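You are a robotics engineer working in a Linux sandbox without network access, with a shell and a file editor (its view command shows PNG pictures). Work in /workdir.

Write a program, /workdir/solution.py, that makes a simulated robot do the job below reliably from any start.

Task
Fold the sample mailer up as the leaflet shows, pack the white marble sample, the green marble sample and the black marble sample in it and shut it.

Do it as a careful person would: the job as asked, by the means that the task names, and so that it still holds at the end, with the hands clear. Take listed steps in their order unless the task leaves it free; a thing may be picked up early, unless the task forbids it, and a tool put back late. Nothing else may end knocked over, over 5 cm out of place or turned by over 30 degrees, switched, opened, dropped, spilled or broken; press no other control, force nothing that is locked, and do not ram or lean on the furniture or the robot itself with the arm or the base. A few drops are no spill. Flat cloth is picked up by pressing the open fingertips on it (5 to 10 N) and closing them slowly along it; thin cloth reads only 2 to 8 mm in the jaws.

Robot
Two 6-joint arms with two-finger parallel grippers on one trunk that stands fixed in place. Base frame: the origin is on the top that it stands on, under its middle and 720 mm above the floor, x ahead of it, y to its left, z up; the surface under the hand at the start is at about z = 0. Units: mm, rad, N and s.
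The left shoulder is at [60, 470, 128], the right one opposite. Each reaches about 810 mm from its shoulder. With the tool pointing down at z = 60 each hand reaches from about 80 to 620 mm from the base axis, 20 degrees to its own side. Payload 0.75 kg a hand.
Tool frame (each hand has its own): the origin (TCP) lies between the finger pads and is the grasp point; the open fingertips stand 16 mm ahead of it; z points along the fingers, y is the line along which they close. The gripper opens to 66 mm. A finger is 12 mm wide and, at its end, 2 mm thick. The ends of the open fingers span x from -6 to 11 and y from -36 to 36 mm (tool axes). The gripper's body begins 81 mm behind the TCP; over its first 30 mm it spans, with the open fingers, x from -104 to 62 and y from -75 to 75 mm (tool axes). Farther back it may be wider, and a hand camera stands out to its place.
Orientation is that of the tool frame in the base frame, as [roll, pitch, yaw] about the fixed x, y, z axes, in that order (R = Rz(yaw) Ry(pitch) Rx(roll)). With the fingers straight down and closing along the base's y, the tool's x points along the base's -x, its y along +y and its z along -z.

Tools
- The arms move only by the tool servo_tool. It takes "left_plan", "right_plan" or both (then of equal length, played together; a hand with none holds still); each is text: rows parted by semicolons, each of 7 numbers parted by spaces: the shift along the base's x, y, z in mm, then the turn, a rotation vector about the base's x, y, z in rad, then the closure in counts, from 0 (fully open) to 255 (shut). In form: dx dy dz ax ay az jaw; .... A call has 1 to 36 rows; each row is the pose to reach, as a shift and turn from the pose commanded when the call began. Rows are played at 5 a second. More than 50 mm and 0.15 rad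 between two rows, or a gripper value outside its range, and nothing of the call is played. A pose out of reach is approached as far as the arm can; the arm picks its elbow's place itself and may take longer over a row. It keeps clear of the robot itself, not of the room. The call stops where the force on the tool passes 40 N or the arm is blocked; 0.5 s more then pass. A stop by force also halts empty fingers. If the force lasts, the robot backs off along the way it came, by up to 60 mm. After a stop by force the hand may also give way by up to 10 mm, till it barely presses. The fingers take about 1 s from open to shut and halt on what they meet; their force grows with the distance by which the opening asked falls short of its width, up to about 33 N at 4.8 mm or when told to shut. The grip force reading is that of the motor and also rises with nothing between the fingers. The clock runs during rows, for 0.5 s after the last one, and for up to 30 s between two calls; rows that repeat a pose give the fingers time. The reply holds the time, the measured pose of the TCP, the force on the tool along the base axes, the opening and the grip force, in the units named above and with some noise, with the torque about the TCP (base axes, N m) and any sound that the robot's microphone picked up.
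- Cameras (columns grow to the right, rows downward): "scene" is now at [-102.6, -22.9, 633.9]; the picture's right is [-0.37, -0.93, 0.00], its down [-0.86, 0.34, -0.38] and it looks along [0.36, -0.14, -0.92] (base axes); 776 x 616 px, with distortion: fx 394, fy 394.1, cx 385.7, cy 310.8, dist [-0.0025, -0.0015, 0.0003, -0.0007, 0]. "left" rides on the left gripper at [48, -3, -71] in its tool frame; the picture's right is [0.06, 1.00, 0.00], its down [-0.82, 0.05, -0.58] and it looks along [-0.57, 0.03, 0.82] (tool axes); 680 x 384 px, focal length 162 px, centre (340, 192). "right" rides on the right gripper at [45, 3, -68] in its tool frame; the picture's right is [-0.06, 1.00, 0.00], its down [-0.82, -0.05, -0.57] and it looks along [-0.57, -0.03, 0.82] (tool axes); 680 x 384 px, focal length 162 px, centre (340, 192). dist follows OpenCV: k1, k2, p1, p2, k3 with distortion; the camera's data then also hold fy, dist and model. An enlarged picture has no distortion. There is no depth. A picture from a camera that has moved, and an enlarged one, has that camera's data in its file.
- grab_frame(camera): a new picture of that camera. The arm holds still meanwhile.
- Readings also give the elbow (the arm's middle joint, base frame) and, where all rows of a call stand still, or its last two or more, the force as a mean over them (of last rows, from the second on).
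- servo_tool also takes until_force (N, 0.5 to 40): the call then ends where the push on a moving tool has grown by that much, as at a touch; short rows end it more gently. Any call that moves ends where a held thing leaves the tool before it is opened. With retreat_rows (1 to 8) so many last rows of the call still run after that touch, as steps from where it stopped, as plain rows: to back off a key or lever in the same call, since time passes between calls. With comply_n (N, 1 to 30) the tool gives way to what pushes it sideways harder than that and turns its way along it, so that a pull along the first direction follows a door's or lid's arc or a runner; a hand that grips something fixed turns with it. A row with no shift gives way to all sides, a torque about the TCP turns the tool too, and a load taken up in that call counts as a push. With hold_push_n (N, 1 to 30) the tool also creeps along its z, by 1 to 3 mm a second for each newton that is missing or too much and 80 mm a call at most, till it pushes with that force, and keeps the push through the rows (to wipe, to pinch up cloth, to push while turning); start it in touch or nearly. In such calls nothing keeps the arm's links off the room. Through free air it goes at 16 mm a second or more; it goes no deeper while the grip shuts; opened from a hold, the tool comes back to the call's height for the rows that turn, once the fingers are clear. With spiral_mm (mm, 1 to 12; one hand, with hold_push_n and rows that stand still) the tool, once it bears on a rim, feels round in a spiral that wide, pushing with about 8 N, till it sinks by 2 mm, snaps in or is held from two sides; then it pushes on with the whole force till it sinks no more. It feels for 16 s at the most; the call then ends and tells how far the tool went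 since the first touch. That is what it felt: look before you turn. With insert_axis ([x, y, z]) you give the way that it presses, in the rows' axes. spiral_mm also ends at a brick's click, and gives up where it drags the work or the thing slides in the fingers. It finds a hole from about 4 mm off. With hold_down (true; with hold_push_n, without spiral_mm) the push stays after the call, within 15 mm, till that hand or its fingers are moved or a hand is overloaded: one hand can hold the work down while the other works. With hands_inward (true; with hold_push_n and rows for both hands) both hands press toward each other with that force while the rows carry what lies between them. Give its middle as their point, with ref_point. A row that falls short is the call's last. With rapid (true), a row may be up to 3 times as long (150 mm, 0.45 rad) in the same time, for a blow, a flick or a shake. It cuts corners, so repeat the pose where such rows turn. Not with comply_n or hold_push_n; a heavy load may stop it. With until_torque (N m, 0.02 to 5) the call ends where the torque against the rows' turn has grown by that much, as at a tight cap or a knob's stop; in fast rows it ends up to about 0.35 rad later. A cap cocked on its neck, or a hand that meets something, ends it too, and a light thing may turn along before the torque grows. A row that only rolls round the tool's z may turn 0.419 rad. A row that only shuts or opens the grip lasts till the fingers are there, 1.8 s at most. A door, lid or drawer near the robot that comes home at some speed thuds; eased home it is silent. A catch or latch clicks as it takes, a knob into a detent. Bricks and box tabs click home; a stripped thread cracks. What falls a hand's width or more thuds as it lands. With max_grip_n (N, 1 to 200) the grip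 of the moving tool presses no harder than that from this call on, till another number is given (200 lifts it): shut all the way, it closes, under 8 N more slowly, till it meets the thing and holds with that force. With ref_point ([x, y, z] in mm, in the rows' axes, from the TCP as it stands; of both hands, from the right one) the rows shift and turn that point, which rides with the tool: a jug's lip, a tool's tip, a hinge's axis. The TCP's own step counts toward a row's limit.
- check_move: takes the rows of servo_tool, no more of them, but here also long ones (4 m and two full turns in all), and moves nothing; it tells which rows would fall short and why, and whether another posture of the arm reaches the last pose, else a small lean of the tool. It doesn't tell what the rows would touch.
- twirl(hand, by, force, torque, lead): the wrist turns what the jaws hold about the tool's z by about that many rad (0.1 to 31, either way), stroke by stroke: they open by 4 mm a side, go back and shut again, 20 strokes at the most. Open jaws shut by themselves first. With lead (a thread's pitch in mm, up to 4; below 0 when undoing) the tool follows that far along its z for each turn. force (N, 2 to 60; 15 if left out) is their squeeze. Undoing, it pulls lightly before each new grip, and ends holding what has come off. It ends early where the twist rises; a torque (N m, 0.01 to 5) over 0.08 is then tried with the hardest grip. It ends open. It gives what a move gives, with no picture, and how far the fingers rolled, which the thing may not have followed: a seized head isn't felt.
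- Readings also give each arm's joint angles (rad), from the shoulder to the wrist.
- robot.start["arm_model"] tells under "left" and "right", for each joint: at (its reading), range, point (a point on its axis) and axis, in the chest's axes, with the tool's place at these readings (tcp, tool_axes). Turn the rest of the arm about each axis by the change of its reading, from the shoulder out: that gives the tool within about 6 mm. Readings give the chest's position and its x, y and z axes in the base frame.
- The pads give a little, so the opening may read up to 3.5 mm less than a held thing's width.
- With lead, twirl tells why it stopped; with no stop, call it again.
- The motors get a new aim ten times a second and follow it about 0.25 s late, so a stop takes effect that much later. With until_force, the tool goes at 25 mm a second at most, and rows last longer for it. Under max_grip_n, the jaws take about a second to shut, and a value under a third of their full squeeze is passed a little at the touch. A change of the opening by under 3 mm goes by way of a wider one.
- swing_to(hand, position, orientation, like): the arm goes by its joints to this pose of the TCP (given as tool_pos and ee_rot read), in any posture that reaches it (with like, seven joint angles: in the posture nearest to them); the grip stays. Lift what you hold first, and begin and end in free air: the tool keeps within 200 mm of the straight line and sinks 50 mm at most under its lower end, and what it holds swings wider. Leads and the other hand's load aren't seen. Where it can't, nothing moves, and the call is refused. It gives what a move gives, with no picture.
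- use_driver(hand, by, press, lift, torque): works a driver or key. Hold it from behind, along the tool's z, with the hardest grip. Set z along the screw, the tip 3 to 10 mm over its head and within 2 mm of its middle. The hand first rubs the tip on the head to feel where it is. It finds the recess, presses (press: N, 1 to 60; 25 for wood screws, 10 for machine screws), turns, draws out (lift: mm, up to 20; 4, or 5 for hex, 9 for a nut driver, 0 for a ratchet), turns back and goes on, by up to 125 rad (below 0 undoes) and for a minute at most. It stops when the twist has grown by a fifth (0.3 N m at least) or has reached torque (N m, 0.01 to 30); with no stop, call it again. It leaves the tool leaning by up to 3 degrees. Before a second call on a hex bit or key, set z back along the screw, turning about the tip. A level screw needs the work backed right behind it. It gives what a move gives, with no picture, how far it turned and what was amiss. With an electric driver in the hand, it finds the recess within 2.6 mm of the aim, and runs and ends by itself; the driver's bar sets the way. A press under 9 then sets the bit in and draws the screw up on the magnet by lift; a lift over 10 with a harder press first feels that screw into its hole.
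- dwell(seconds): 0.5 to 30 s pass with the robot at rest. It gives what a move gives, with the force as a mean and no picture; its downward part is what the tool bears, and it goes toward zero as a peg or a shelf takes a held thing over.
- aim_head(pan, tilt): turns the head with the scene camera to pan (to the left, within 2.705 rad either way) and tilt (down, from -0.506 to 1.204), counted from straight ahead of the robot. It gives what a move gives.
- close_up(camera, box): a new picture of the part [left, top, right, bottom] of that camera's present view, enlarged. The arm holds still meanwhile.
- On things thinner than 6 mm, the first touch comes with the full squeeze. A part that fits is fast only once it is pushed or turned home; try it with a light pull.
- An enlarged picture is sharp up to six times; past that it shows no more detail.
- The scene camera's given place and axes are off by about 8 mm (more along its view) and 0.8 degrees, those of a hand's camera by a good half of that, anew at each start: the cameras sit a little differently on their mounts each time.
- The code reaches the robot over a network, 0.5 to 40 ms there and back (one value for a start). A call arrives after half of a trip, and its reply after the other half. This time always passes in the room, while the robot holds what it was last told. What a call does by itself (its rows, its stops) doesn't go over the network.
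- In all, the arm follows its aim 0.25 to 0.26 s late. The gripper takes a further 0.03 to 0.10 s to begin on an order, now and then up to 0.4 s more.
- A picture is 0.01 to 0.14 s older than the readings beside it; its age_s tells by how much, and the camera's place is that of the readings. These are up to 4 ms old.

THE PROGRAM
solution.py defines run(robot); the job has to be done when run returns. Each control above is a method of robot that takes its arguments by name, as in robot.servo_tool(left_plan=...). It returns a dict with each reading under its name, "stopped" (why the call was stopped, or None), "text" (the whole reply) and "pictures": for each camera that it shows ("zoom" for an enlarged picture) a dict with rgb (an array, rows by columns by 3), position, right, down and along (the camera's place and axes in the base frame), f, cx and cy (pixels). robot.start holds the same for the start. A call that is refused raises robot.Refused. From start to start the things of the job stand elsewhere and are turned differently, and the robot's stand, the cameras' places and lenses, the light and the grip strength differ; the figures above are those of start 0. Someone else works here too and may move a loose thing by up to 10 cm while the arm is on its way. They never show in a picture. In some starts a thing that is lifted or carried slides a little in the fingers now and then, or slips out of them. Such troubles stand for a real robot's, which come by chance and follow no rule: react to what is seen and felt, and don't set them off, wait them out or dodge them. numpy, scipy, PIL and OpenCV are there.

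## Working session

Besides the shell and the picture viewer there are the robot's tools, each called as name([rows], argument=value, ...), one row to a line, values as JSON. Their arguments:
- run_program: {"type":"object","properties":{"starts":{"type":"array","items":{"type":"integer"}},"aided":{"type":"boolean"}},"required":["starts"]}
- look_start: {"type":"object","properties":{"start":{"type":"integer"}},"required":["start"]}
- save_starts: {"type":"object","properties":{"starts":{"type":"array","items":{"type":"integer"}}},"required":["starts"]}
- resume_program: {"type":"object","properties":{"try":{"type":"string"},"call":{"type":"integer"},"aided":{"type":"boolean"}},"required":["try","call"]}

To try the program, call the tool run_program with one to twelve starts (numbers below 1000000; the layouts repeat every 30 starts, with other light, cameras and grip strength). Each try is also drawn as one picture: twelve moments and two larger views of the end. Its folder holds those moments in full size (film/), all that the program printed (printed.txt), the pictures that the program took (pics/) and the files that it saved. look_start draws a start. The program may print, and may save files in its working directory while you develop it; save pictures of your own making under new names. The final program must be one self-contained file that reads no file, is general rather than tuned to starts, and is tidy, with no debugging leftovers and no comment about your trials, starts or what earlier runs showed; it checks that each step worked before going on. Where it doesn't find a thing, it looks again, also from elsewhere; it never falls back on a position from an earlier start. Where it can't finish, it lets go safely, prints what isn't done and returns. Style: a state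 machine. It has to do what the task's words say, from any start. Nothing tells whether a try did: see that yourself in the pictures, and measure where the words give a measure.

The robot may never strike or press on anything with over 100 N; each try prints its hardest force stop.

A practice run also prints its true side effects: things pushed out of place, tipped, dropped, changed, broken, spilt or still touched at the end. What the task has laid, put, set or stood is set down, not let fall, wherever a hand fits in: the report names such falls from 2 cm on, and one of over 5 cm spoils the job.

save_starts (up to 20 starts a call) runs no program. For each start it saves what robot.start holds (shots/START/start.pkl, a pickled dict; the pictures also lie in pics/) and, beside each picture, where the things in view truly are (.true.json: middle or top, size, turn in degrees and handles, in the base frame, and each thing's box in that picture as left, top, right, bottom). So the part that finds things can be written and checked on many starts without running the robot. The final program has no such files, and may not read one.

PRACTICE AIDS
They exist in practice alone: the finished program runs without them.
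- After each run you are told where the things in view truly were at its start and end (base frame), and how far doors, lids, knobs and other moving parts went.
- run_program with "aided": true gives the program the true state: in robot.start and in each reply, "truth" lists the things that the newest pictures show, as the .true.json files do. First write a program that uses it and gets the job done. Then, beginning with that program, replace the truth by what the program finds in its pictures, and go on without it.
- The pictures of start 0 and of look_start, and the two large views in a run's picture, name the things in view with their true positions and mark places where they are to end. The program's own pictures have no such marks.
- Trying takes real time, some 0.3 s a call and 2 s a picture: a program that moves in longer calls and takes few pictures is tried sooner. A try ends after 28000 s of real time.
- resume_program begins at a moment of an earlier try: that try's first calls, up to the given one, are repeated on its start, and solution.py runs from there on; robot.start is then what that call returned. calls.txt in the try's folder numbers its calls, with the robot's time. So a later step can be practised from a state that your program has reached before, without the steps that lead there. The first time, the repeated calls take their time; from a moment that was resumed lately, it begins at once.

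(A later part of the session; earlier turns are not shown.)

```bash
cd /workdir; cat src/g_job.py
```

```text
# ---------------------------------------------------------------- the job

COLOURS = ('white', 'green', 'black')
PLACES_IN_MAILER = (-27, 27, 0)
EARS = [hand + end for hand in HANDS for end in (' front ear', ' back ear')]
WINGS = [hand + ' wing' for hand in HANDS]
SWINGS = {'front': (0, 88), 'back': (0, 96), 'lid': (-20, 96), 'tuck': (-8, 100), 'ear': (-24, 96), 'wing': (0, 108),
          'outer': (0, 92), 'top': (0, 92), 'inner': (0, 100)}
SIGHTS = [((40, 110, 90), 0, -90, -90), ((30, 20, 70), 5, -10, -90), ((-20, 30, 70), 40, 0, -90),
          ((85, 60, 70), 35, 30, -150), ((35, 30, 90), 30, -90, -90), ((10, 20, 70), 35, -130, -30),
          ((70, 20, 70), 40, -180, -90), ((110, 10, 90), 10, -150, 0), ((50, 130, 60), 40, -30, -90)]


def all_but(samples, colour):
    return [frame for name, frame in samples.items() if name != colour]


class Job:
    """The state machine. Each state looks whether its step is done; if not, it works at it and is entered again."""

    def __init__(self, robot):
        self.body = Body(robot)
        self.arms, self.eyes = self.body.arms, Eyes(self.body)
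        self.mailer = self.room = self.spots = self.wall_place = self.side_place = self.carried = None
        self.calibrated, self.bent, self.clicked = set(), set(), set()
        self.packed, self.packing, self.filled, self.lid_down = [], None, 0., False
        self.states = [(self.survey, 3, 'finding the mailer and the samples'),
                       (self.clear_table, 18, 'making room for the mailer'),
                       (self.fetch_blank, 9, 'sliding the blank between the arms'),
                       (self.calibrate_arms, 4, 'calibrating the arms'),
                       (self.find_room, 3, 'choosing where to fold'),
                       (self.fetch_blank, 5, 'sliding the blank to that place'),
                       (self.front_wall, 6, 'raising the front wall'),
                       (self.back_wall, 7, 'raising the back wall'),
                       (self.turn_mailer, 5, 'turning the mailer square'),
                       (self.ears, 6, 'folding the ears in'),
                       (self.side_walls, 7, 'rolling and locking the side walls'),
                       (self.pack, 12, 'packing the samples'),
                       (self.close_up_samples, 2, 'pushing the samples together'),
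                       (self.tuck_flap, 3, 'bending the tuck flap'),
                       (self.lid, 5, 'shutting the lid')]

    def run(self):
        for index, (state, tries, _) in enumerate(self.states):
            trouble = 'it did not take'
            for _ in range(tries + 1):
                try:
                    if state():
                        break
                except Failed as failure:
                    trouble = failure
                    self.let_go()
            else:
                self.let_go()
                print('Not done: %s (%s).' % ('; '.join(step[2] for step in self.states[index:]), trouble))
                return
        print('The mailer is folded, packed and shut.')

    # ------------------------------------------------------------ helpers

    def move(self, **manner):
        self.body.move(self.mailer.frame, **manner)

    def travel(self, height, **poses):
        self.body.travel(self.mailer.frame, height, **poses)

    def here(self, hand):
        return self.mailer.frame.local(self.arms[hand].goal.at)

    def go_home(self, *hands, height=120):
        self.body.travel(height=height, exact=False, **{hand: HOME[hand] for hand in hands or HANDS})

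    def let_go(self):
        """Put back what is carried, open the fingers and take the hands away."""
        for hand, arm in self.arms.items():
            steps = [lambda: self.body.move(linger=2, squeeze=200, **{hand: Pose(arm.at, gap=min(OPEN, arm.gap + 18))}),
                     lambda: self.body.draw_back(hand, 60),
                     lambda: self.body.move(**{hand: Pose((*arm.at[:2], max(arm.at[2], 130)))}),
                     lambda: self.go_home(hand, height=160), lambda: self.body.swing(hand, HOME[hand])]
            if self.carried and self.carried[0] == hand:
                steps.insert(0, lambda: self.set_down(*self.carried, 95))
            for step in steps if norm(arm.at - HOME[hand].at) > 30 else []:
                try:
                    step()
                except Failed:
                    continue
        self.carried = None

    def look(self, *creases):
        """Find the mailer and the angles of the named creases, and return all its angles."""
        creases = {name: SWINGS[name.split()[-1]] for name in creases}
        mailer = self.mailer
        for pan in (0, *Eyes.PANS):
            around = mailer.frame.world(block(-150, 290, -235, 235))
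            mailer, bare = fit_mailer(self.eyes.close_chart(np.vstack([around, *mailer.solids()]), 1.25, pan),
                                      mailer, creases, 4)
            if bare < 1500:
                self.mailer = mailer
                return mailer.angles
            mailer = search_mailer(self.eyes.overview(pan), self.mailer, range(-180, 180, 6))
        raise Failed('the mailer is not to be seen')

    def look_by_hand(self, hand, creases):
        """Measure creases that do not show from above with a hand's camera, from where that hand is."""
        around = self.mailer.frame.world(block(-260, 260, -520, 160) * (1, SIDE[hand], 1))
        self.mailer.angles = fit_mailer(self.eyes.hand_chart(hand, around, 2), self.mailer, creases)[0].angles

    def expect(self, angles):
        self.mailer.angles.update(angles)

    def check_pinch(self, hand, what):
        if not 1 < self.arms[hand].gap < 6:
            raise Failed('the %s hand has no hold on the %s' % (hand, what))

    def hold_down(self, hand, u, v, axes, force, height=70):
        """Press the mailer to the table with the shut fingertips."""
        self.travel(height, **{hand: Pose((u, v, CARD + 12), axes, SHUT)})
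        self.move(step=5, **{hand: Pose((u, v, CARD + 3))})
        self.body.touch_down(hand)
        self.body.press(hand, force)

    def release(self, hand):
        """Leave a hold made by hold_down."""
        self.body.lift(6, hand)
        self.body.draw_back(hand, 30)

    def slide(self, goal, grips, axes):
        """Slide the mailer to the goal under shut fingertips."""
        start = self.mailer.frame
        self.travel(70, **{hand: Pose(grip + 18 * UP, axes(hand, start), SHUT) for hand, grip in grips.items()})
        self.body.touch_down(*grips)
        steps = 1 + int(max(norm(goal.world(grip) - start.world(grip)) for grip in grips.values()) / 35)
        for frame in between(start, goal, steps)[1:]:
            self.mailer.frame = frame
            self.body.rub(9, **{hand: Pose(frame.world(grip), frame.axes @ axes(hand, frame))
                                for hand, grip in grips.items()})
        self.body.lift(20, *grips)

    # ------------------------------------------------------------ samples

    def look_closely(self, hand, colour, frame, within):
        """Where the hand's camera finds the sample that should lie at the frame."""
        chart = self.eyes.hand_chart(hand, frame.world(block(-85, 85, -85, 85)), 1.5)
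        for fit, found, seen in find_samples(chart, 5, 0 if hand in self.calibrated else 6):
            seen = Frame(seen.x, seen.y, frame.yaw + wrap(seen.yaw - frame.yaw, 180))
            if fit > (.62 if found == colour else .8) and seen.near(frame, within, 20):
                return seen
        raise Failed('the %s sample is not where it was seen' % colour)

    def pick(self, hand, colour, frame, grip, others):
        """Take up a sample, looking at it twice on the way down."""
        body, arm = self.body, self.arms[hand]
        body.travel(frame, 70, exact=False, **{hand: short_of(Pose(grip.at, grip.axes, opening_for(frame, others)), 58)})
        seen = self.look_closely(hand, colour, frame, 50)
        if hand not in self.calibrated and not seen.near(frame, 12):
            self.go_home(hand)
            if self.eyes.samples([colour])[colour].near(frame, 5):
                arm.adopt(frame.origin - seen.origin)
            raise Failed('the cameras do not agree on the %s sample' % colour)
        body.move(seen, step=12, **{hand: above(grip, 26)})
        frame = self.look_closely(hand, colour, seen, 12)
        body.move(frame, **{hand: above(grip, 22)})
        body.settle(hand, within=2)
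        body.move(frame, step=6, **{hand: above(grip, 2)})
        body.touch_down(hand)
        body.lift(4, hand)
        body.move(linger=5, **{hand: Pose(gap=SHUT)})
        if not 29 < arm.gap < 38:
            raise Failed('the fingers missed the %s sample' % colour)
        self.carried = hand, frame, grip

    def check_hold(self, hand):
        if self.arms[hand].gap < 25:
            self.carried = None
            raise Failed('the sample slipped out of the fingers')

    def set_down(self, hand, frame, grip, height, gap=50):
        """Carry the sample over the height to the frame, set it down by touch and open the fingers."""
        self.check_hold(hand)
        self.body.travel(frame, height, exact=False, **{hand: above(grip, height - grip.at[2])})
        self.check_hold(hand)
        self.body.move(frame, step=14, **{hand: above(grip, 12)})
        self.body.settle(hand)
        self.check_hold(hand)
        self.body.touch_down(hand)
        self.body.move(linger=3, **{hand: [Pose(self.arms[hand].at), Pose(gap=gap)]})
        self.carried = None
        self.body.move(step=14, **{hand: Pose(self.arms[hand].goal.at + 24 * UP)})

    def parked(self, frame):
        return any(frame.near(spot, 35) and abs(wrap(frame.yaw - spot.yaw, 180)) < 25 for spot in self.spots)

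    def strain(self, hand, frame, grip):
        pose = grip.after(HOME[hand], frame)
        return max(self.room.strain(self.arms[hand], each) for each in (pose, short_of(pose, 58)))

    def park(self, colour, samples):
        """Move a sample to a free parking spot or, if the left hand cannot do that, into the left hand's reach."""
        others = all_but(samples, colour)
        spot = max(self.spots, key=lambda each: min([45] + [norm(each.origin - other.origin) for other in others]))
        choices = []
        for hand in HANDS:
            for frame in (samples[colour], samples[colour].moved((0, 0, 180))):
                for pitch in (7, -7, 20, -20, 32, -32):
                    to_spot = hand == 'left' and self.strain(hand, spot, sample_grip(pitch)) < 10
                    choices += [(self.strain(hand, frame, sample_grip(pitch, bank)) + .3 * abs(pitch - 3)
                                 + .8 * abs(bank) + 14 * (not to_spot), hand, frame, pitch, bank, to_spot)
                                for bank in (0, 9, -9)]
        _, hand, frame, pitch, bank, to_spot = min(choices, key=lambda choice: choice[0])
        self.pick(hand, colour, frame, sample_grip(pitch, bank), others)
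        grip, middle = sample_grip(pitch), self.room.middle(others)
        if to_spot:
            self.body.travel(Frame(190, 170, spot.yaw), 42, exact=False, **{hand: above(grip, 37)})
        else:
            spot = min((middle.moved((0, 0, frame.yaw + yaw)) for yaw in range(-60, 61, 20)),
                       key=lambda each: self.strain(hand, each, grip) + .1 * abs(each.yaw - frame.yaw))
        self.set_down(hand, spot, grip, 42)
        self.go_home(hand)

    # ------------------------------------------------------------ states

    def survey(self):
        for hand in HANDS:
            self.body.swing(hand, HOME[hand])
        self.mailer = search_mailer(self.eyes.overview(), Mailer(Frame()), range(-180, 180, 6))
        self.look()
        self.mailer.frame = self.eyes.level(self.mailer.frame) or self.mailer.frame
        self.find_room()
        self.spots = self.room.parking()
        return True

    def find_room(self):
        """Chart what else is on the table, and choose the places for the folding."""
        chart = self.eyes.overview()
        samples = [frame.world(SAMPLE) for frame in self.eyes.samples(COLOURS).values()]
        self.room = Room(chart, self.mailer.solids() + samples, self.arms)
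        self.wall_place = self.room.place_for(ROOM_FOR_WALLS, Frame(200, 0, 38),
                                              (range(-16, 17, 8), range(-48, 9, 8), (-4, 0, 4)))
        self.side_place = self.room.place_for(ROOM_FOR_SIDES, Frame(215, 0, 0),
                                              (range(-20, 21, 5), range(-30, 21, 10), [0]))
        return True

    def clear_table(self):
        samples = self.eyes.samples(COLOURS)
        waiting = [colour for colour in COLOURS if not self.parked(samples[colour])]
        if waiting:
            self.park(max(waiting, key=lambda colour: (opening_for(samples[colour], all_but(samples, colour)),
                                                       samples[colour].y)), samples)
        return not waiting

    def fetch_blank(self):
        self.look()
        if self.mailer.frame.near(self.wall_place, 10, 4):
            return True
        goal = self.room.way_for_blank(self.arms, self.mailer.frame, self.wall_place)
        grips = grips_for(self.arms, self.mailer.frame, goal)
        if not grips:
            raise Failed('the blank is out of reach')
        self.slide(goal, grips, lambda hand, frame: frame.axes.T @ DOWN)
        self.go_home(*grips, height=60)

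    def calibrate_arms(self):
        """Show each hand's camera the flat blank from several poses, and learn the arm's errors from that."""
        self.look()
        blank = self.eyes.level(self.mailer.frame)
        if not blank:
            raise Failed('the edges of the blank are not to be seen')
        for hand in [hand for hand in HANDS if hand not in self.calibrated]:
            arm, sightings, miss = self.arms[hand], [], np.inf
            for at, lean, roll, toward in SIGHTS:
                pose = Pose(beside(hand, *at), from_side(hand, lean, roll, toward), OPEN)
                self.body.move(step=45, turn_step=7, linger=1,
                               **{hand: self.body.route(hand, Frame(blank.x, blank.y), pose, 0)})
                picture = self.body.picture(hand)
                view, agree = place_camera(hand_view(arm, picture), blank)
                if agree > 70:
                    sightings.append(sighting(arm, View(picture), view))
                    miss = calibrate(arm, sightings)
                    arm.goal = Pose(arm.at, arm.axes, OPEN)
            self.go_home(hand, height=90)
            if len(sightings) < 6 or miss > 1.5:
                raise Failed('the %s camera\'s views of the blank do not agree' % hand)
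            self.calibrated.add(hand)
        common = np.mean([arm.shift for arm in self.arms.values()], 0) * (1, 1, 0)
        for part in (self.eyes, *self.arms.values()):
            part.adopt(-common)
        self.mailer.frame = blank.moved(-common)
< truncated lines 291-440 >
...    self.grip_tuck_flap(holder, angles['back'])
            self.roll_side(hand, curled)
            self.free_tuck_flap(holder)
            self.grip_front_wall(holder)
            self.lock_side(hand)
        self.free_front_wall(holder)
        self.go_home()

    def recentre(self):
        """If the mailer has strayed from its place, draw it back by its front wall. Returns whether it had."""
        if self.mailer.frame.near(self.side_place, 25, 8):
            return False
        hand = min(HANDS, key=lambda each: self.strain(each, self.mailer.frame, front_wall_pose(each)))
        self.grip_front_wall(hand)
        self.mailer.frame = self.side_place
        self.move(step=10, turn_step=2, linger=1, **{hand: front_wall_pose(hand)})
        self.free_front_wall(hand)
        self.go_home(hand)
        return True

    def grip_front_wall(self, hand):
        around = front_wall_pose(hand, -5, 40)
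        self.travel(90, **{hand: short_of(around, 50)})
        self.move(step=12, **{hand: around})
        self.move(step=3, linger=3, **{hand: [front_wall_pose(hand, 0, 12), Pose(gap=SHUT)]})
        self.check_pinch(hand, 'front wall')

    def free_front_wall(self, hand):
        self.move(step=2, linger=1, **{hand: [front_wall_pose(hand)]
                                       + [front_wall_pose(hand, 1.5, gap) for gap in (0, 6, 10, 15, 22, 36)]})
        self.body.draw_back(hand, 55)

    def grip_tuck_flap(self, hand, angle):
        """Take the top of the leaning back wall and lid and pull them upright, again if the mailer slides along."""
        wall = Crease(WALL_U, SIDE[hand] * 48, 180)

        def pose(a, gap, force=0, aside=0):
            return Pose(wall.point(TUCK_U - WALL_U + 22, a) + beside(hand, 0, aside, 0),
                        rot_y(90 - a) @ from_side(hand, 30, 90), gap, -force * wall.along(a))

        self.travel(150, **{hand: pose(angle, 60, aside=110)})
        self.move(step=15, **{hand: pose(angle, 60)})
        self.move(linger=3, **{hand: [pose(angle, gap) for gap in (45, 30, 20, 10, 0)]})
        self.check_pinch(hand, 'tuck flap')
        self.move(**{hand: pose(angle, SHUT, 6)})
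        self.expect({'back': 86})
        for _ in range(4):
            before = self.mailer.frame
            self.move(step=5, linger=1, **{hand: pose(90, SHUT, 8)})
            self.look('back', OTHER[hand] + ' outer')
            if self.mailer.frame.near(before, 5):
                break

    def free_tuck_flap(self, hand):
        self.move(linger=1, **{hand: [Pose(gap=gap) for gap in (0, 6, 10, 15, 22, 36, 50)]})
        self.move(**{hand: [Pose(self.here(hand) + beside(hand, u, 110, z)) for u, z in ((0, 0), (-80, -60))]})

    def raise_side(self, hand):
        """Tip the mailer a little by its front wall, slip a finger under the side flap and raise that."""
        holder, length = OTHER[hand], EDGE_V - WALL_V
        lever = Lever(self.body, self.mailer.frame, hand, Crease(-30, SIDE[hand] * WALL_V, -90 * SIDE[hand]),
                      from_side(hand, 56, 0), brace=0)
        level = Pose(self.here(holder), from_side(holder, 16, 90))
        pivot, tilt = beside(holder, 0, WALL_V, 0), rot_x(6 * SIDE[hand])
        self.travel(60, **{hand: lever.pose(length + 14, 4)})
        self.move(turn_step=2, linger=1, **{holder: Pose(pivot + tilt @ (level.at - pivot), tilt @ level.axes)})
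        lever.follow([(length - 18, 4)], step=8)
        self.move(turn_step=3, **{holder: level})
        self.body.press(holder, 12)
        lever.follow([(np.interp(a, (4, 32), (length - 18, 64)), a, 0, 1) for a in sweep(4, 88, 12)], step=8)
        self.body.wait(3)
        lever.follow([(64, a) for a in (70, 55, 40, 30)] + [(length + 20, 28)], step=14)
        self.expect({hand + ' outer': 44})

    def roll_side(self, hand, curled):
        """Push the raised side upright and roll its inner half over the ears. It may be curled from a former try."""
        crease = Crease(0, WALL_V, -90)
        if curled:
            way = [straddle(hand, *crease.point(radius, a, -3)[1:] + OPEN * vec(-cos(lean), sin(lean)), lean, OPEN)
                   for a, radius, lean in ((20, 80, 48), (35, 46, 48), (50, 42, 48), (65, 42, 44), (78, 42, 38), (88, 42, 28))]
            self.travel(90, **{hand: way[0]})
            self.move(step=8, **{hand: way})
        else:
            self.travel(70, **{hand: straddle(hand, 235, 70, 20, SHUT)})
            self.move(step=14, **{hand: [straddle(hand, *crease.point(radius, a, -3)[1:], 22, gap) for a, radius, gap in (
                (15, 140, 0), (18, 120, 0), (35, 115, 0), (50, 110, 20), (65, 106, 45), (80, 106, 66), (90, 106, 66))]})
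        self.move(step=8, **{hand: [rolling_pose(hand, a) for a in range(100 if curled else 10, 131, 10)]})

    def lock_side(self, hand):
        """Pinch the rolled wall together and stroke its inner half down until its tabs click home."""
        def pinch(z, gap, force=0):
            return Pose(beside(hand, -15, 85, z), from_side(hand, 0, 180), gap, -force * UP)

        self.move(step=8, **{hand: [rolling_pose(hand, a) for a in sweep(130, 160, 8)]})
        self.body.heard = ''
        for _ in range(6):
            self.move(step=2, linger=5, squeeze=18, **{hand: pinch(20, SHUT)})
            self.move(linger=1, **{hand: pinch(20, 16)})
            self.move(linger=4, squeeze=7, **{hand: pinch(20, SHUT)})
            self.move(step=2, linger=1, **{hand: [pinch(19, SHUT, 6), pinch(16, SHUT, 10)]})
            self.move(linger=3, **{hand: pinch(18, 20)})
            if 'click' in self.body.heard:
                self.clicked.add(hand)
                break
        self.move(linger=1, squeeze=200, **{hand: pinch(18, 32)})
        self.move(**{hand: pinch(80, 32)})
        self.expect({hand + ' outer': 90, hand + ' top': 82, hand + ' inner': 98, 'front': 88,
                     hand + ' front ear': 90, hand + ' back ear': 90})

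    def pack(self):
        """Lay two samples in, push them apart, and lay the third between them."""
        self.look('back')
        filled = self.eyes.grey_area(self.mailer.frame.world(block(-48, 48, -76, 76) + 19 * UP))
        if self.packing and filled > self.filled + 900:
            self.packed.append(self.packing)
        self.packing, self.filled = None, filled
        waiting = [colour for colour in COLOURS if colour not in self.packed]
        if not waiting:
            return True
        if self.recentre():
            return False
        samples = self.eyes.samples(waiting)
        colour = max(waiting, key=lambda each: (opening_for(samples[each], all_but(samples, each)), samples[each].x))
        if not self.parked(samples[colour]):
            return self.park(colour, samples)
        frame, grip = samples[colour], sample_grip()
        frame = Frame(frame.x, frame.y, 90 + wrap(frame.yaw - 90, 180))
        self.pick('left', colour, frame, grip, all_but(samples, colour))
        self.packing = colour
        self.travel(42, exact=False, left=Pose((-10, 160, 42), grip.axes))
        place = Frame(*self.mailer.frame.world((3, PLACES_IN_MAILER[len(self.packed)], 0))[:2], self.mailer.frame.yaw)
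        self.set_down('left', place, above(grip, CARD), 82, 41)
        if len(self.packed) == 1:
            self.move(linger=3, left=Pose((1, 0, 30), gap=SHUT))
            self.move(step=8, linger=2, left=[Pose((2, 0, 9))] + [Pose(gap=gap) for gap in (15, 25, 35, 43, 50)])
            self.move(linger=1, left=Pose(gap=42))
        self.move(left=Pose(self.here('left') * (0, 1, 0) + (-8, 0, 90)))
        self.go_home('left')

    def close_up_samples(self):
        """Push the outer samples to the middle one, so that the lid's wings find room beside them."""
        self.look('back')
        for side in (1, -1):
            self.travel(90, left=nudging_pose(side, 66, 40))
            self.move(step=5, left=[nudging_pose(side, v, z) for v, z in ((72, 26), (72, 12), (53, 12), (58, 30))])
        self.move(left=nudging_pose(-1, 50, 90))
        self.go_home('left')
        return True

    def at_lid(self, pose):
        """A pose at the upright lid, carried over to the lid as it leans."""
        back, lid = self.mailer.angles['back'], self.mailer.angles['lid']
        hinge, lean = vec(LID_AT, 0, RIM_Z), rot_y(90 - back - lid)
        return Pose(hinge + (RIM_Z * cos(back), 0, 0) + lean @ (pose.at - hinge), lean @ pose.axes, pose.gap)

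    def grip_wing(self, hand, angle):
        """Pinch a wing, and set the lid upright by it."""
        around = self.at_lid(wing_pose(hand, angle, 44))
        self.travel(170, **{hand: short_of(around, 50)})
        self.move(step=12, **{hand: around})
        self.move(step=2, linger=4, **{hand: wing_pose(hand, angle, SHUT)})
        self.check_pinch(hand, 'wing')
        self.expect({'back': 90, 'lid': 0})

    def free_wing(self, hand, angle):
        self.move(linger=3, **{hand: wing_pose(hand, angle, 24)})
        self.body.draw_back(hand, 60)

    def tuck_flap(self):
        """Break the tuck flap's crease while the other hand holds the lid by a wing."""
        angles = self.look('lid', 'tuck', *WINGS)
        if angles['tuck'] > 33:
            return True
        if self.recentre():
            return False
        crease = Crease(LID_AT, 55, 180, RIM_Z + LID_LENGTH)

        def pose(a, gap, aside=0):
            return Pose(crease.point(26, 90 + a) + (0, aside, 0), rot_y(-a) @ from_side('left', 80, 90), gap)

        wing, tuck = max(angles['right wing'], 0), max(angles['tuck'] - 5, 0)
        self.grip_wing('right', wing)
        self.travel(190, left=pose(tuck, 50, 85))
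        self.move(step=15, left=pose(tuck, 50))
        self.move(linger=4, left=Pose(gap=SHUT))
        self.check_pinch('left', 'tuck flap')
        self.move(step=6, left=[pose(a, SHUT) for a in sweep(tuck, 105, 10)])
        self.move(left=[pose(a, SHUT) for a in sweep(105, 60, 3)])
        self.move(linger=3, left=Pose(gap=24))
        self.move(left=pose(60, 24, 95))
        self.expect({'tuck': 47})
        self.free_wing('right', wing)
        self.go_home(height=170)

    def lid(self):
        """Fold the wings in, bring the lid down with its tuck flap inside the front wall, and press it home."""
        angles = self.look('lid', 'tuck', *WINGS)
        if angles['lid'] > 35:
            angles = self.look_from_side()
        lowered = angles['back'] + angles['lid'] - 90
        outside = {hand: angles[hand + ' wing'] for hand in ('right', 'left') if angles[hand + ' wing'] < 55}
        if lowered > 50 and outside:
            raise Failed('a wing is outside the mailer')
        if lowered > 73 and self.lid_down:
            return True
        if lowered < 12 and self.recentre():
            return False
        if lowered > 73:
            self.travel(130, right=pressing_pose(100))
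        elif lowered > 35 and not outside:
            self.lower_lid(lowered)
        else:
            self.fold_wings(outside)
            self.lower_lid(0)
        self.press_lid()

    def fold_wings(self, outside):
        """Fold both wings in, first bending those that stand out at the given angles. The left hand keeps the lid."""
        for hand in ('right', 'left'):
            if hand in outside:
                self.grip_wing(hand, outside[hand])
            else:
                self.fold_wing_flat(hand)
        if outside:
            self.move(**{hand: [wing_pose(hand, a, SHUT) for a in sweep(angle, 55, 4)] for hand, angle in outside.items()})
        for hand in outside:
            self.move(**{hand: [wing_pose(hand, a, SHUT) for a in (*sweep(55, 104, 4), *sweep(104, 55, 4))]})
        for hand in outside:
            self.free_wing(hand, 55)
            self.fold_wing_flat(hand)
        self.free_lid('right')

    def fold_wing_flat(self, hand):
        """Slide the open fingers over the lid's edge, so that they fold its wing nearly flat against it."""
        self.travel(135, **{hand: self.at_lid(fork_pose(hand, 50, 135, 40))})
        self.move(step=8, **{hand: self.at_lid(fork_pose(hand, 50, 45, 40))})
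        self.move(step=2, linger=5, **{hand: fork_pose(hand, 53, 45, 12)})
        self.expect({'back': 90, 'lid': 0, hand + ' wing': 94})

    def free_lid(self, hand):
        """Open the fingers only as they draw back, lest the wing's edge wedge against them."""
        self.move(step=3, **{hand: [fork_pose(hand, 51, 47, 26), fork_pose(hand, 50, 56, 30), fork_pose(hand, 48, 66, 44)]})
        self.move(step=10, **{hand: fork_pose(hand, 48, 135, 44)})

    def lower_lid(self, lid):
        """Catch the lid and its tuck flap between the right hand's fingers and steer the flap into the mailer."""
        def follow(*stages):
            self.move(step=6, right=[closing_pose('right', *stage) for stage in stages])

        def lower(first, last):
            follow(*((a, np.interp(a, (36, 56, 63, 73), (104, 110, 111, 108)), np.interp(a, (63, 73), (38, 32)))
                     for a in sweep(first, last, int(abs(last - first)) // 7 + 2)))

        self.travel(215 if lid < 35 else 160, right=above(closing_pose('right', lid, 42, 32, 16), 12))
        follow((lid, 42, 32, 16), (lid, 65, 34, 8), (lid, 85, 36, 4), (lid, 100, 38, 2))
        if lid < 35:
            self.free_lid('left')
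            self.go_home('left', height=135)
            lower(lid, 48)
            self.check_wings(48)
        lower(max(lid, 48), 73)
        on_lid = self.here('right') + self.arms['right'].goal.gap / 2 * vec(cos(closing_lean(73)), 0, sin(closing_lean(73)))
        self.move(step=5, right=Pose(on_lid - (OPEN / 2, 0, 3), pressing_pose(0).axes, OPEN))

    def press_lid(self):
        """Press the lid home with one fingertip, and feel whether it goes down to the rim."""
        self.lid_down = False
        self.move(step=5, right=[pressing_pose(68, 3), pressing_pose(62, 5)])
        self.body.wait(8)
        self.lid_down = self.arms['right'].at[2] < RIM_Z + 5
        self.move(step=4, right=pressing_pose(85))
        self.move(right=Pose((-53, -60, 150)))
        self.expect({'lid': 180 - self.mailer.angles['back'], 'tuck': 88})
        self.go_home('right', height=150)

    def check_wings(self, lid):
        """See that the wings of the lid, lowered so far, have gone in between the side walls."""
        self.expect({'lid': lid, 'tuck': 106})
        place, angles = self.mailer.frame, self.look(*WINGS)
        if min(angles[wing] for wing in WINGS) < 55:
            raise Failed('a wing has caught on its side wall')
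        if self.mailer.frame.near(place, 8, 3):
            self.mailer.frame = place

    def look_from_side(self):
        """Measure a lowered lid with the left hand's camera; from above, shut and ajar look alike."""
        self.travel(170, left=Pose((0, 170, 170), from_side('left', 60, 90), OPEN))
        self.look_by_hand('left', {'lid': (32, 100), 'tuck': (40, 100)})
        self.go_home('left', height=170)
        return self.mailer.angles


def run(robot):
    Job(robot).run()
```

```bash
cd /workdir; cat src/f_moves.py; cat src/a_base.py | head -150; cat dev/r1.py; cat mk
```

```text
# ---------------------------------------------------------------- poses at the mailer

HOME = {'left': Pose((230, 400, 200), DOWN), 'right': Pose((280, -420, 230), DOWN)}
RIM_Z, LID_LENGTH, LID_AT = 59.5, TUCK_U - LID_U, 59.


def from_side(hand, lean, roll, toward=-90):
    """Axes of a hand that leans in from its own side of the mailer; the right hand mirrors the left."""
    return leaning(lean, toward, roll) if hand == 'left' else leaning(lean, -toward, 180 - roll)


def beside(hand, u, v, z):
    """A point on the hand's own side of the mailer."""
    return vec(u, SIDE[hand] * v, z)


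def sweep(first, last, steps):
    return np.linspace(first, last, steps + 1)[1:]


class Crease:
    """A crease seen along its length. Its panel folds from flat toward the heading `inward`."""

    def __init__(self, u, v, inward, z=CARD / 2):
        self.at, self.inward = vec(u, v, z), vec(cos(inward), sin(inward), 0)

    def along(self, angle):
        return UP * sin(angle) - self.inward * cos(angle)

    def facing(self, angle):
        return UP * cos(angle) + self.inward * sin(angle)

    def point(self, radius, angle, ahead=0):
        return self.at + radius * self.along(angle) + ahead * self.facing(angle)


class Lever:
    """One hand's lower fingertip on arcs about a crease. The other hand, if it presses down, braces against it."""

    def __init__(self, body, frame, hand, crease, axes, gap=OPEN, brace=.5):
        self.body, self.frame, self.hand, self.crease = body, frame, hand, crease
        self.axes, self.gap, self.brace, self.offset = axes, gap, brace, np.zeros(3)

    def pose(self, radius, angle, inward=0, onward=0, ahead=0):
        """The fingertip at a place on the arc, pushing toward the crease and onward round it."""
        upper = self.axes[:, 1] * np.sign(self.axes[2, 1])
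        return Pose(self.crease.point(radius, angle, ahead) + self.gap / 2 * upper + self.offset, self.axes,
                    self.gap, onward * self.crease.facing(angle) - inward * self.crease.along(angle))

    def follow(self, places, **manner):
        paths = {self.hand: [self.pose(*place) for place in places]}
        holder = self.body.arms[OTHER[self.hand]].goal
        if self.brace and holder.push[2] < 0:
            paths[OTHER[self.hand]] = [Pose(push=holder.push[2] * UP - self.brace * pose.push * (1, 1, 0))
                                       for pose in paths[self.hand]]
        self.body.move(self.frame, **paths, **manner)

    def pry_up(self, length, force, radius, angle):
        """Catch the flat panel's edge and lift it, then slip under the panel and raise it to the angle."""
        self.body.travel(self.frame, 60, **{self.hand: self.pose(length + 3.5, 0, ahead=14)})
        self.body.move(self.frame, step=5, **{self.hand: self.pose(length + 3.5, 0, ahead=2)})
        self.body.touch_down(self.hand)
        self.offset = (self.body.arms[self.hand].at - self.pose(length, 0).at) * UP
        self.follow([(length + 3.5, 0, 4, -3.5), (length, 0, force, -4), (length, 0, force, -2)], step=2, linger=1)
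        self.follow([(length, a, force, 3 * min(a / 14, 1)) for a in sweep(0, 32, 12)], step=4)
        self.follow([(length, 32), (length + 10, 32), (length + 12, 8), (length + 10, 1, 0, -1)], step=8)
        self.follow([(length + 5, 1, 0, -1), (length - 7, 2)], step=4)
        self.body.press(OTHER[self.hand], 12)
        self.follow([(np.interp(a, (0, 40), (length - 7, radius)), a, 2 * max(0, 1 - a / 60),
                      np.interp(a, (0, 14, 30, 60), (0, 2, 2, .8))) for a in sweep(0, angle, angle // 6)], step=6)


def ear_pose(hand, end, angle, force=0):
    """The shut fingertips behind an ear that stands at the angle. `end` is -1 at the front and 1 at the back."""
    along, behind = beside(hand, -end * sin(angle), cos(angle), 0), beside(hand, end * cos(angle), sin(angle), 0)
    radius = np.interp(angle, (0, 90, 140), (34, 42, 32 if end > 0 else 40))
    axes = from_side(hand, 50, 0, np.interp(angle, (0, 60), (-98, -86))) if end > 0 else from_side(hand, 48, 165, -98)
    return Pose(beside(hand, end * WALL_U, EAR_V, 29 if end > 0 else 18) + radius * along + (3.5 + 4 * abs(cos(angle))) * behind,
                axes, SHUT, -force * behind)


def front_wall_pose(hand, inward=0, gap=SHUT):
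    """The fingers on both faces of the front wall."""
    return Pose(beside(hand, inward - WALL_U, 48, 34), from_side(hand, 16, 90), gap)


def straddle(hand, v, z, lean, gap, push=(0, 0)):
    """The hand across its side wall, with the inner fingertip at v and z."""
    return Pose(beside(hand, -15, v + gap / 2 * cos(lean), z - gap / 2 * sin(lean)), from_side(hand, lean, 180),
                gap, beside(hand, 0, *push))


def rolling_pose(hand, angle):
    """The inner finger on the side wall's inner half, turned so far from upright; the outer finger backs the wall."""
    radius, behind = np.interp(angle, (0, 90, 180), (47, 41, 42)), np.interp(angle, (0, 90), (3, 1.5))
    v = np.interp(angle, (0, 90), (WALL_V, WALL_V - 7)) - radius * sin(angle) + behind * cos(angle)
    lean = np.interp(angle, (90, 150, 160), (22, 4, 0))
    return straddle(hand, v, RIM_Z + radius * cos(angle) + behind * sin(angle), lean,
                    min(OPEN, (np.interp(angle, (120, 160), (96, 94)) - v) / cos(lean)),
                    (-2 * cos(angle) * (angle < 90), -2 * sin(angle) * (angle < 130)))


def wing_pose(hand, angle, gap):
    """The fingers on both faces of a wing of the upright lid."""
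    return Pose(beside(hand, LID_AT - 27 * sin(angle), WING_V + 27 * cos(angle), 122),
                from_side(hand, 30, -90, angle - 90), gap)


def fork_pose(hand, u, v, gap):
    """The fingers on both faces of the upright lid, from its side."""
    return Pose(beside(hand, u, v, 118), from_side(hand, 60, 90), gap)


def closing_lean(lid):
    return np.interp(lid, (20, 70), (0, 28))


def closing_pose(hand, lid, tuck, radius, slack=0):
    """One fingertip on the lid and the other on the tuck flap, so far from the crease between them."""
    hinge = Crease(WALL_U + 2, SIDE[hand] * 8, 180, RIM_Z)
    edge = Crease(*hinge.point(LID_LENGTH, 90 + lid)[:2], 180, hinge.point(LID_LENGTH, 90 + lid)[2])
    on_tuck, lean = edge.point(radius, 90 + lid + tuck, -1.5), closing_lean(lid)
    across, normal = vec(cos(lean), 0, sin(lean)), -hinge.facing(90 + lid)
    gap = ((edge.at - on_tuck) @ normal + 1.5) / (across @ normal) + slack
    return Pose(on_tuck + gap / 2 * across, rot_y(-lean) @ from_side(hand, 20, -90), gap)


def pressing_pose(z, force=0):
    """The right hand's rear fingertip on the lowered lid; the other is out in front of the mailer."""
    return Pose((-53, -8, z), from_side('right', 20, -90), OPEN, -force * UP)


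def nudging_pose(side, v, z):
    """The open hand in the mailer, leaning away from a side wall, with its outer fingertip at v and z."""
    lean = rot_x(22 * side)
    return Pose((0, side * v, z) - lean @ vec(0, side * OPEN / 2, 0) * (1, 1, -1), lean @ sample_grip().axes, OPEN)


def opening_for(frame, others):
    """How wide the fingers may stand round the sample at the frame without meeting the other samples."""
    points = [frame.local(point) for other in others for point in other.world(SAMPLE_RIM)]
    return float(np.clip(2 * (min([99] + [abs(v) for u, v, _ in points if abs(u) < 20]) - 11), 46, 58))


def sample_grip(pitch=7, bank=0):
    """The hold on a sample, in the sample's frame."""
    return Pose((-4, 0, 5), rot_x(bank) @ leaning(pitch, 0, 90))


def above(pose, height):
    return Pose(pose.at + height * UP, pose.axes, pose.gap)


def short_of(pose, distance):
    return Pose(pose.at - distance * pose.axes[:, 2], pose.axes, pose.gap)
"""Fold the sample mailer, pack the three marble samples in it and shut it.

Units are mm, N and, unless a name says otherwise, degrees. The mailer's frame has its origin under the
middle of the base panel, with u toward the lid, v to the left and z up.
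"""
import re

import cv2
import numpy as np
from scipy.spatial.transform import Rotation

HANDS = ('left', 'right')
SIDE = {'left': 1, 'right': -1}
OTHER = {'left': 'right', 'right': 'left'}
UP, DOWN = np.array([0., 0., 1.]), np.diag([-1., 1., -1.])
OPEN, SHUT = 66., 0.
TIP_AHEAD, WRIST_BEHIND = 16., 216.
SLIDING_FRICTION = .55


class Failed(Exception):
    """A step did not work."""


# ---------------------------------------------------------------- geometry

def vec(*values):
    return np.array(values, float)


def turn(rotvec):
    return cv2.Rodrigues(np.asarray(rotvec, float))[0]


def turn_of(matrix):
    return Rotation.from_matrix(matrix).as_rotvec()


def rot_x(angle):
    return turn([np.radians(angle), 0, 0])


def rot_y(angle):
    return turn([0, np.radians(angle), 0])


def rot_z(angle):
    return turn([0, 0, np.radians(angle)])


def cos(angle):
    return np.cos(np.radians(angle))


def sin(angle):
    return np.sin(np.radians(angle))


def wrap(angle, period=360):
    return (angle + period / 2) % period - period / 2


def norm(vector):
    return float(np.linalg.norm(vector))


def leaning(lean, toward, roll=0):
    """Tool axes whose fingers point down and, by `lean`, toward the heading `toward`.

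    With no roll the fingers close in the plane of the lean.
    """
    return rot_z(toward) @ rot_y(-lean) @ rot_z(roll + 90) @ DOWN


class Frame:
    """A place on the table."""

    def __init__(self, x=0., y=0., yaw=0.):
        self.x, self.y, self.yaw = x, y, yaw
        self.origin, self.axes = vec(x, y, 0), rot_z(yaw)

    def world(self, points):
        return np.asarray(points, float) @ self.axes.T + self.origin

    def local(self, points):
        return (np.asarray(points, float) - self.origin) @ self.axes

    def moved(self, step):
        return Frame(self.x + step[0], self.y + step[1], self.yaw + step[2])

    def step_to(self, goal):
        return vec(goal.x - self.x, goal.y - self.y, wrap(goal.yaw - self.yaw))

    def near(self, goal, distance, angle=180):
        step = self.step_to(goal)
        return norm(step[:2]) <= distance and abs(step[2]) <= angle


# ---------------------------------------------------------------- arms

class Pose:
    """Where the point between the fingertips is to be, the opening, and the force it is to put forth."""

    def __init__(self, at=None, axes=None, gap=None, push=(0, 0, 0)):
        self.at = None if at is None else np.array(at, float)
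        self.axes, self.gap, self.push = axes, gap, np.array(push, float)

    def after(self, last, frame):
        return Pose(last.at if self.at is None else frame.world(self.at),
                    last.axes if self.axes is None else frame.axes @ self.axes,
                    last.gap if self.gap is None else self.gap, frame.axes @ self.push)

    def toward(self, goal, share):
        return Pose(self.at + share * (goal.at - self.at),
                    turn(share * turn_of(goal.axes @ self.axes.T)) @ self.axes,
                    self.gap + share * (goal.gap - self.gap), self.push + share * (goal.push - self.push))


class Arm:
    """An arm's kinematics, its calibration and what it was last told."""
    JOINTS = [0, 1, 3, 4, 5, 6]
    STIFFNESS = vec(72, 200, 130, 40, 110, 10)

    def __init__(self, hand, start):
        model, chest = start['arm_model'][hand], vec(0, 0, 128)
        self.hand = hand
        self.zero = np.array(model['at'])[self.JOINTS]
        self.range = np.array(model['range'])[self.JOINTS]
        self.points = np.array(model['point'])[self.JOINTS] + chest
        self.shafts = np.array(model['axis'])[self.JOINTS]
        self.shafts /= np.linalg.norm(self.shafts, axis=1)[:, None]
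        self.tcp = np.array(model['tcp']) + chest
        self.tool = Rotation.from_matrix(np.array(model['tool_axes']).T).as_matrix()
        self.joint_error, self.shift, self.mount = np.zeros(6), np.zeros(3), np.zeros(6)
        self.heading = np.zeros(6)
        self.read(start)
        self.rebase(self.gap)

    def read(self, reply):
        key = self.hand + '_'
        self.read_at = vec(*reply[key + 'tool_pos'])
        self.read_axes = Rotation.from_euler('xyz', reply[key + 'ee_rot']).as_matrix()
        self.joints = np.array(reply[key + 'joint angles'])[self.JOINTS]
        self.force, self.torque = vec(*reply[key + 'contact_force']), vec(*reply[key + 'ft_torque'])
        self.gap = reply[key + 'finger_gap']
        self.correct()

    def correct(self):
        """Work out where the fingertips truly are."""
        at, axes, _ = self.forward(self.joints)
RESUME=('063_start101',651)
WATCH = {'fold_wing_flat': (('zoom','left', 'right'), 'llw rlw l bw'), 'free_lid': (('zoom','left', 'right'), 'llw rlw l bw'), 'wait': 1}
def close_lid(s,a): raise StopIteration
Job.close_lid=close_lid
#!/bin/bash
# usage: ./mk [dev files appended]
cd /workdir; cat src/[a-g]_*.py > solution.py; for f in "$@"; do cat dev/$f >> solution.py; done; python3 -m py_compile solution.py
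```

```bash
cd /workdir; sed -n 286,445p src/g_job.py
```

```text
        common = np.mean([arm.shift for arm in self.arms.values()], 0) * (1, 1, 0)
        for part in (self.eyes, *self.arms.values()):
            part.adopt(-common)
        self.mailer.frame = blank.moved(-common)
        return True

    def front_wall(self):
        """Pry the front wall up, then bend it well past upright so that it springs back to about upright."""
        angle = self.look('front')['front']
        if angle > 55 and 'front' in self.bent:
            return True
        self.hold_down('left', 0 if angle < 22 else 20, -50, leaning(35, 205), 15 if angle < 22 else 12)
        wall = Crease(-WALL_U, -55, 0)
        if angle < 22:
            lever = Lever(self.body, self.mailer.frame, 'right', wall, leaning(56, 0))
            lever.pry_up(-FRONT_U - WALL_U, 10, 44, 78)
            lever.follow([(44, 60), (44, 40), (75, 35)], step=12)
            self.expect({'front': 44})
        else:
            lever = Lever(self.body, self.mailer.frame, 'right', wall, leaning(40, 0), SHUT, 0)
            self.travel(70, right=lever.pose(80, 12))
            lever.follow([(46, 12)] + [(44, a) for a in sweep(12, 140, 13)], step=12)
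            lever.follow([(44, 157, 0, 2)], step=3)
            self.body.wait(5)
            lever.follow([(44, a) for a in sweep(159, 45, 8)] + [(80, 35)], step=12)
            self.bent.add('front')
            self.expect({'front': 88})
        self.release('left')
        self.go_home()

    def back_wall(self):
        """Lift the back wall by the tuck flap, then bend it well past upright from behind."""
        angle = self.look('back')['back']
        if angle > 68:
            return True
        if not self.mailer.frame.near(self.wall_place, 40, 12):
            return self.slide_by_sides(self.wall_place)
        if angle < 35:
            self.lift_back_wall()
        else:
            self.bend_back_wall()
        self.go_home()

    def lift_back_wall(self):
        wall, tuck = Crease(WALL_U, 30, 180), Crease(TUCK_U, 30, 180)
        self.hold_down('right', 160, 5, leaning(30, 60, 180), 16, 90)
        lever = Lever(self.body, self.mailer.frame, 'left', tuck, leaning(56, 180))
        lever.pry_up(TUCK[0][0] - TUCK_U, 11, 28, 30)
        lever.gap = SHUT
        lever.follow([(28, 30)], step=8, linger=3)
        self.check_pinch('left', 'tuck flap')
        radius = norm((self.mailer.frame.local(self.arms['left'].at) - lever.offset - tuck.at)[::2]) + 3

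        def lifting(a):
            bend = np.clip(a, 34, 102)
            return Pose(wall.point(TUCK_U - WALL_U, a) + radius * tuck.along(max(bend, a)) + lever.offset,
                        leaning(90 - bend, 180), SHUT, wall.facing(a))

        self.release('right')
        self.hold_down('right', -12, -138, leaning(38, 90, 180), 20, 90)
        self.move(step=12, left=[lifting(a) for a in sweep(0, 110, 8)])
        self.body.wait(2)
        self.move(step=12, left=[lifting(a) for a in sweep(110, 60, 6)])
        self.move(linger=2, left=Pose(gap=40))
        self.body.draw_back('left', 45)
        self.move(left=Pose((230, 170, 190)))
        self.expect({'back': 52})
        self.release('right')

    def bend_back_wall(self):
        wall = Crease(WALL_U, 0, 180)

        def pushing(a, force=0):
            return Pose(wall.point(46, a, -2), leaning(np.interp(a, (70, 125), (66, 30)), 180), SHUT,
                        force * wall.facing(a))

        self.hold_down('right', -12, -138, leaning(38, 90, 180), 20, 90)
        self.travel(170, left=Pose((260, 0, 150), leaning(50, 180), SHUT))
        self.move(left=[Pose((225, 0, 45), leaning(66, 180)), Pose((110, 0, 45))])
        self.move(step=10, linger=1, left=[pushing(a) for a in range(55, 131, 15)] + [pushing(140, 3), pushing(148, 8)])
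        self.body.wait(5)
        self.move(step=10, left=[pushing(a) for a in range(140, 64, -15)] + [Pose((150, 0, 50))])
        self.expect({'back': 82})
        self.release('right')
        self.move(left=[Pose((190, 30, 70)), Pose((170, 200, 100), leaning(30, 180))])

    def slide_by_sides(self, goal):
        """Slide the mailer by its two side flaps."""
        self.slide(goal, {hand: beside(hand, -15, 182, 0) for hand in HANDS}, lambda hand, frame: from_side(hand, 10, 0))
        self.go_home()

    def turn_mailer(self):
        self.look('back', *EARS)
        if self.mailer.frame.near(self.side_place, 8, 3):
            return True
        self.slide_by_sides(self.side_place)

    def ears(self):
        """Bend the ears of one side far in, while the other hand holds the base down."""
        angles = self.look('back', *EARS)
        flat = [name for name in EARS if angles[name] < 60]
        if not flat:
            return True
        if not self.mailer.frame.near(self.side_place, 25, 8):
            return self.slide_by_sides(self.side_place)
        hand = flat[0].split()[0]
        holder, axes = OTHER[hand], from_side(OTHER[hand], 16, 180)
        self.travel(85, **{holder: Pose(beside(holder, -13, 190, 85), axes, SHUT)})
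        self.hold_down(holder, -13, SIDE[holder] * 25, axes, 14, 85)
        for name, end, first in ((hand + ' front ear', -1, -30), (hand + ' back ear', 1, -20)):
            if name in flat:
                self.bend_ear(hand, end, min(first, angles[name]))
                self.expect({name: 78})
                if end < 0:
                    self.move(**{hand: Pose(beside(hand, 0, 160, 190), from_side(hand, 48, 145))})
                    self.look_by_hand(hand, {name: (-80, 96)})
        self.move(**{holder: [Pose(self.here(holder) + beside(holder, 0, v, z))
                              for v, z in ((0, 0), (0, 15), (25, 45), (55, 75), (190, 80))]})
        self.go_home()

    def bend_ear(self, hand, end, angle):
        """Come in past the tip of an ear that stands at the angle, and sweep it round its crease."""
        start, last = ear_pose(hand, end, angle), 141 - end
        start.at[0] = end * (WALL_U + 19 - 56 * sin(angle))
        self.travel(70, **{hand: Pose(start.at + beside(hand, 0, 35, 0), start.axes, SHUT)})
        self.move(step=12, **{hand: start})
        if norm(self.arms[hand].at - self.arms[hand].goal.at) > 9:
            raise Failed('the %s hand ran into an ear' % hand)
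        self.move(step=10, **{hand: [ear_pose(hand, end, a, 1) for a in np.linspace(angle, last, 14)]})
        self.body.wait(5)
        self.move(step=12, **{hand: [ear_pose(hand, end, a) for a in sweep(last, 60, 5)]
                              + [Pose(ear_pose(hand, end, 60).at + beside(hand, 0, 45, 30))]})

    def side_walls(self):
        """Raise a side wall, roll it over the ears and press its tabs into their slots."""
        panels = [hand + part for hand in HANDS if hand not in self.clicked for part in (' outer', ' top', ' inner')]
        angles = self.look('back', *panels, *(hand + ' outer' for hand in self.clicked))
        self.clicked = {hand for hand in self.clicked if angles[hand + ' outer'] > 75}
        if len(self.clicked) == 2:
            return True
        hand = 'left' if 'right' in self.clicked else 'right'
        holder, flat = OTHER[hand], angles[hand + ' outer'] < 25
        curled = not flat and angles[hand + ' top'] + angles[hand + ' inner'] > 70
        if self.recentre():
            return False
        if flat or self.clicked:
            self.grip_front_wall(holder)
        if flat:
            self.raise_side(hand)
        if self.clicked:
            self.roll_side(hand, curled)
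            self.lock_side(hand)
        elif not flat:
            self.grip_tuck_flap(holder, angles['back'])
            self.roll_side(hand, curled)
            self.free_tuck_flap(holder)
            self.grip_front_wall(holder)
            self.lock_side(hand)
        self.free_front_wall(holder)
        self.go_home()
```

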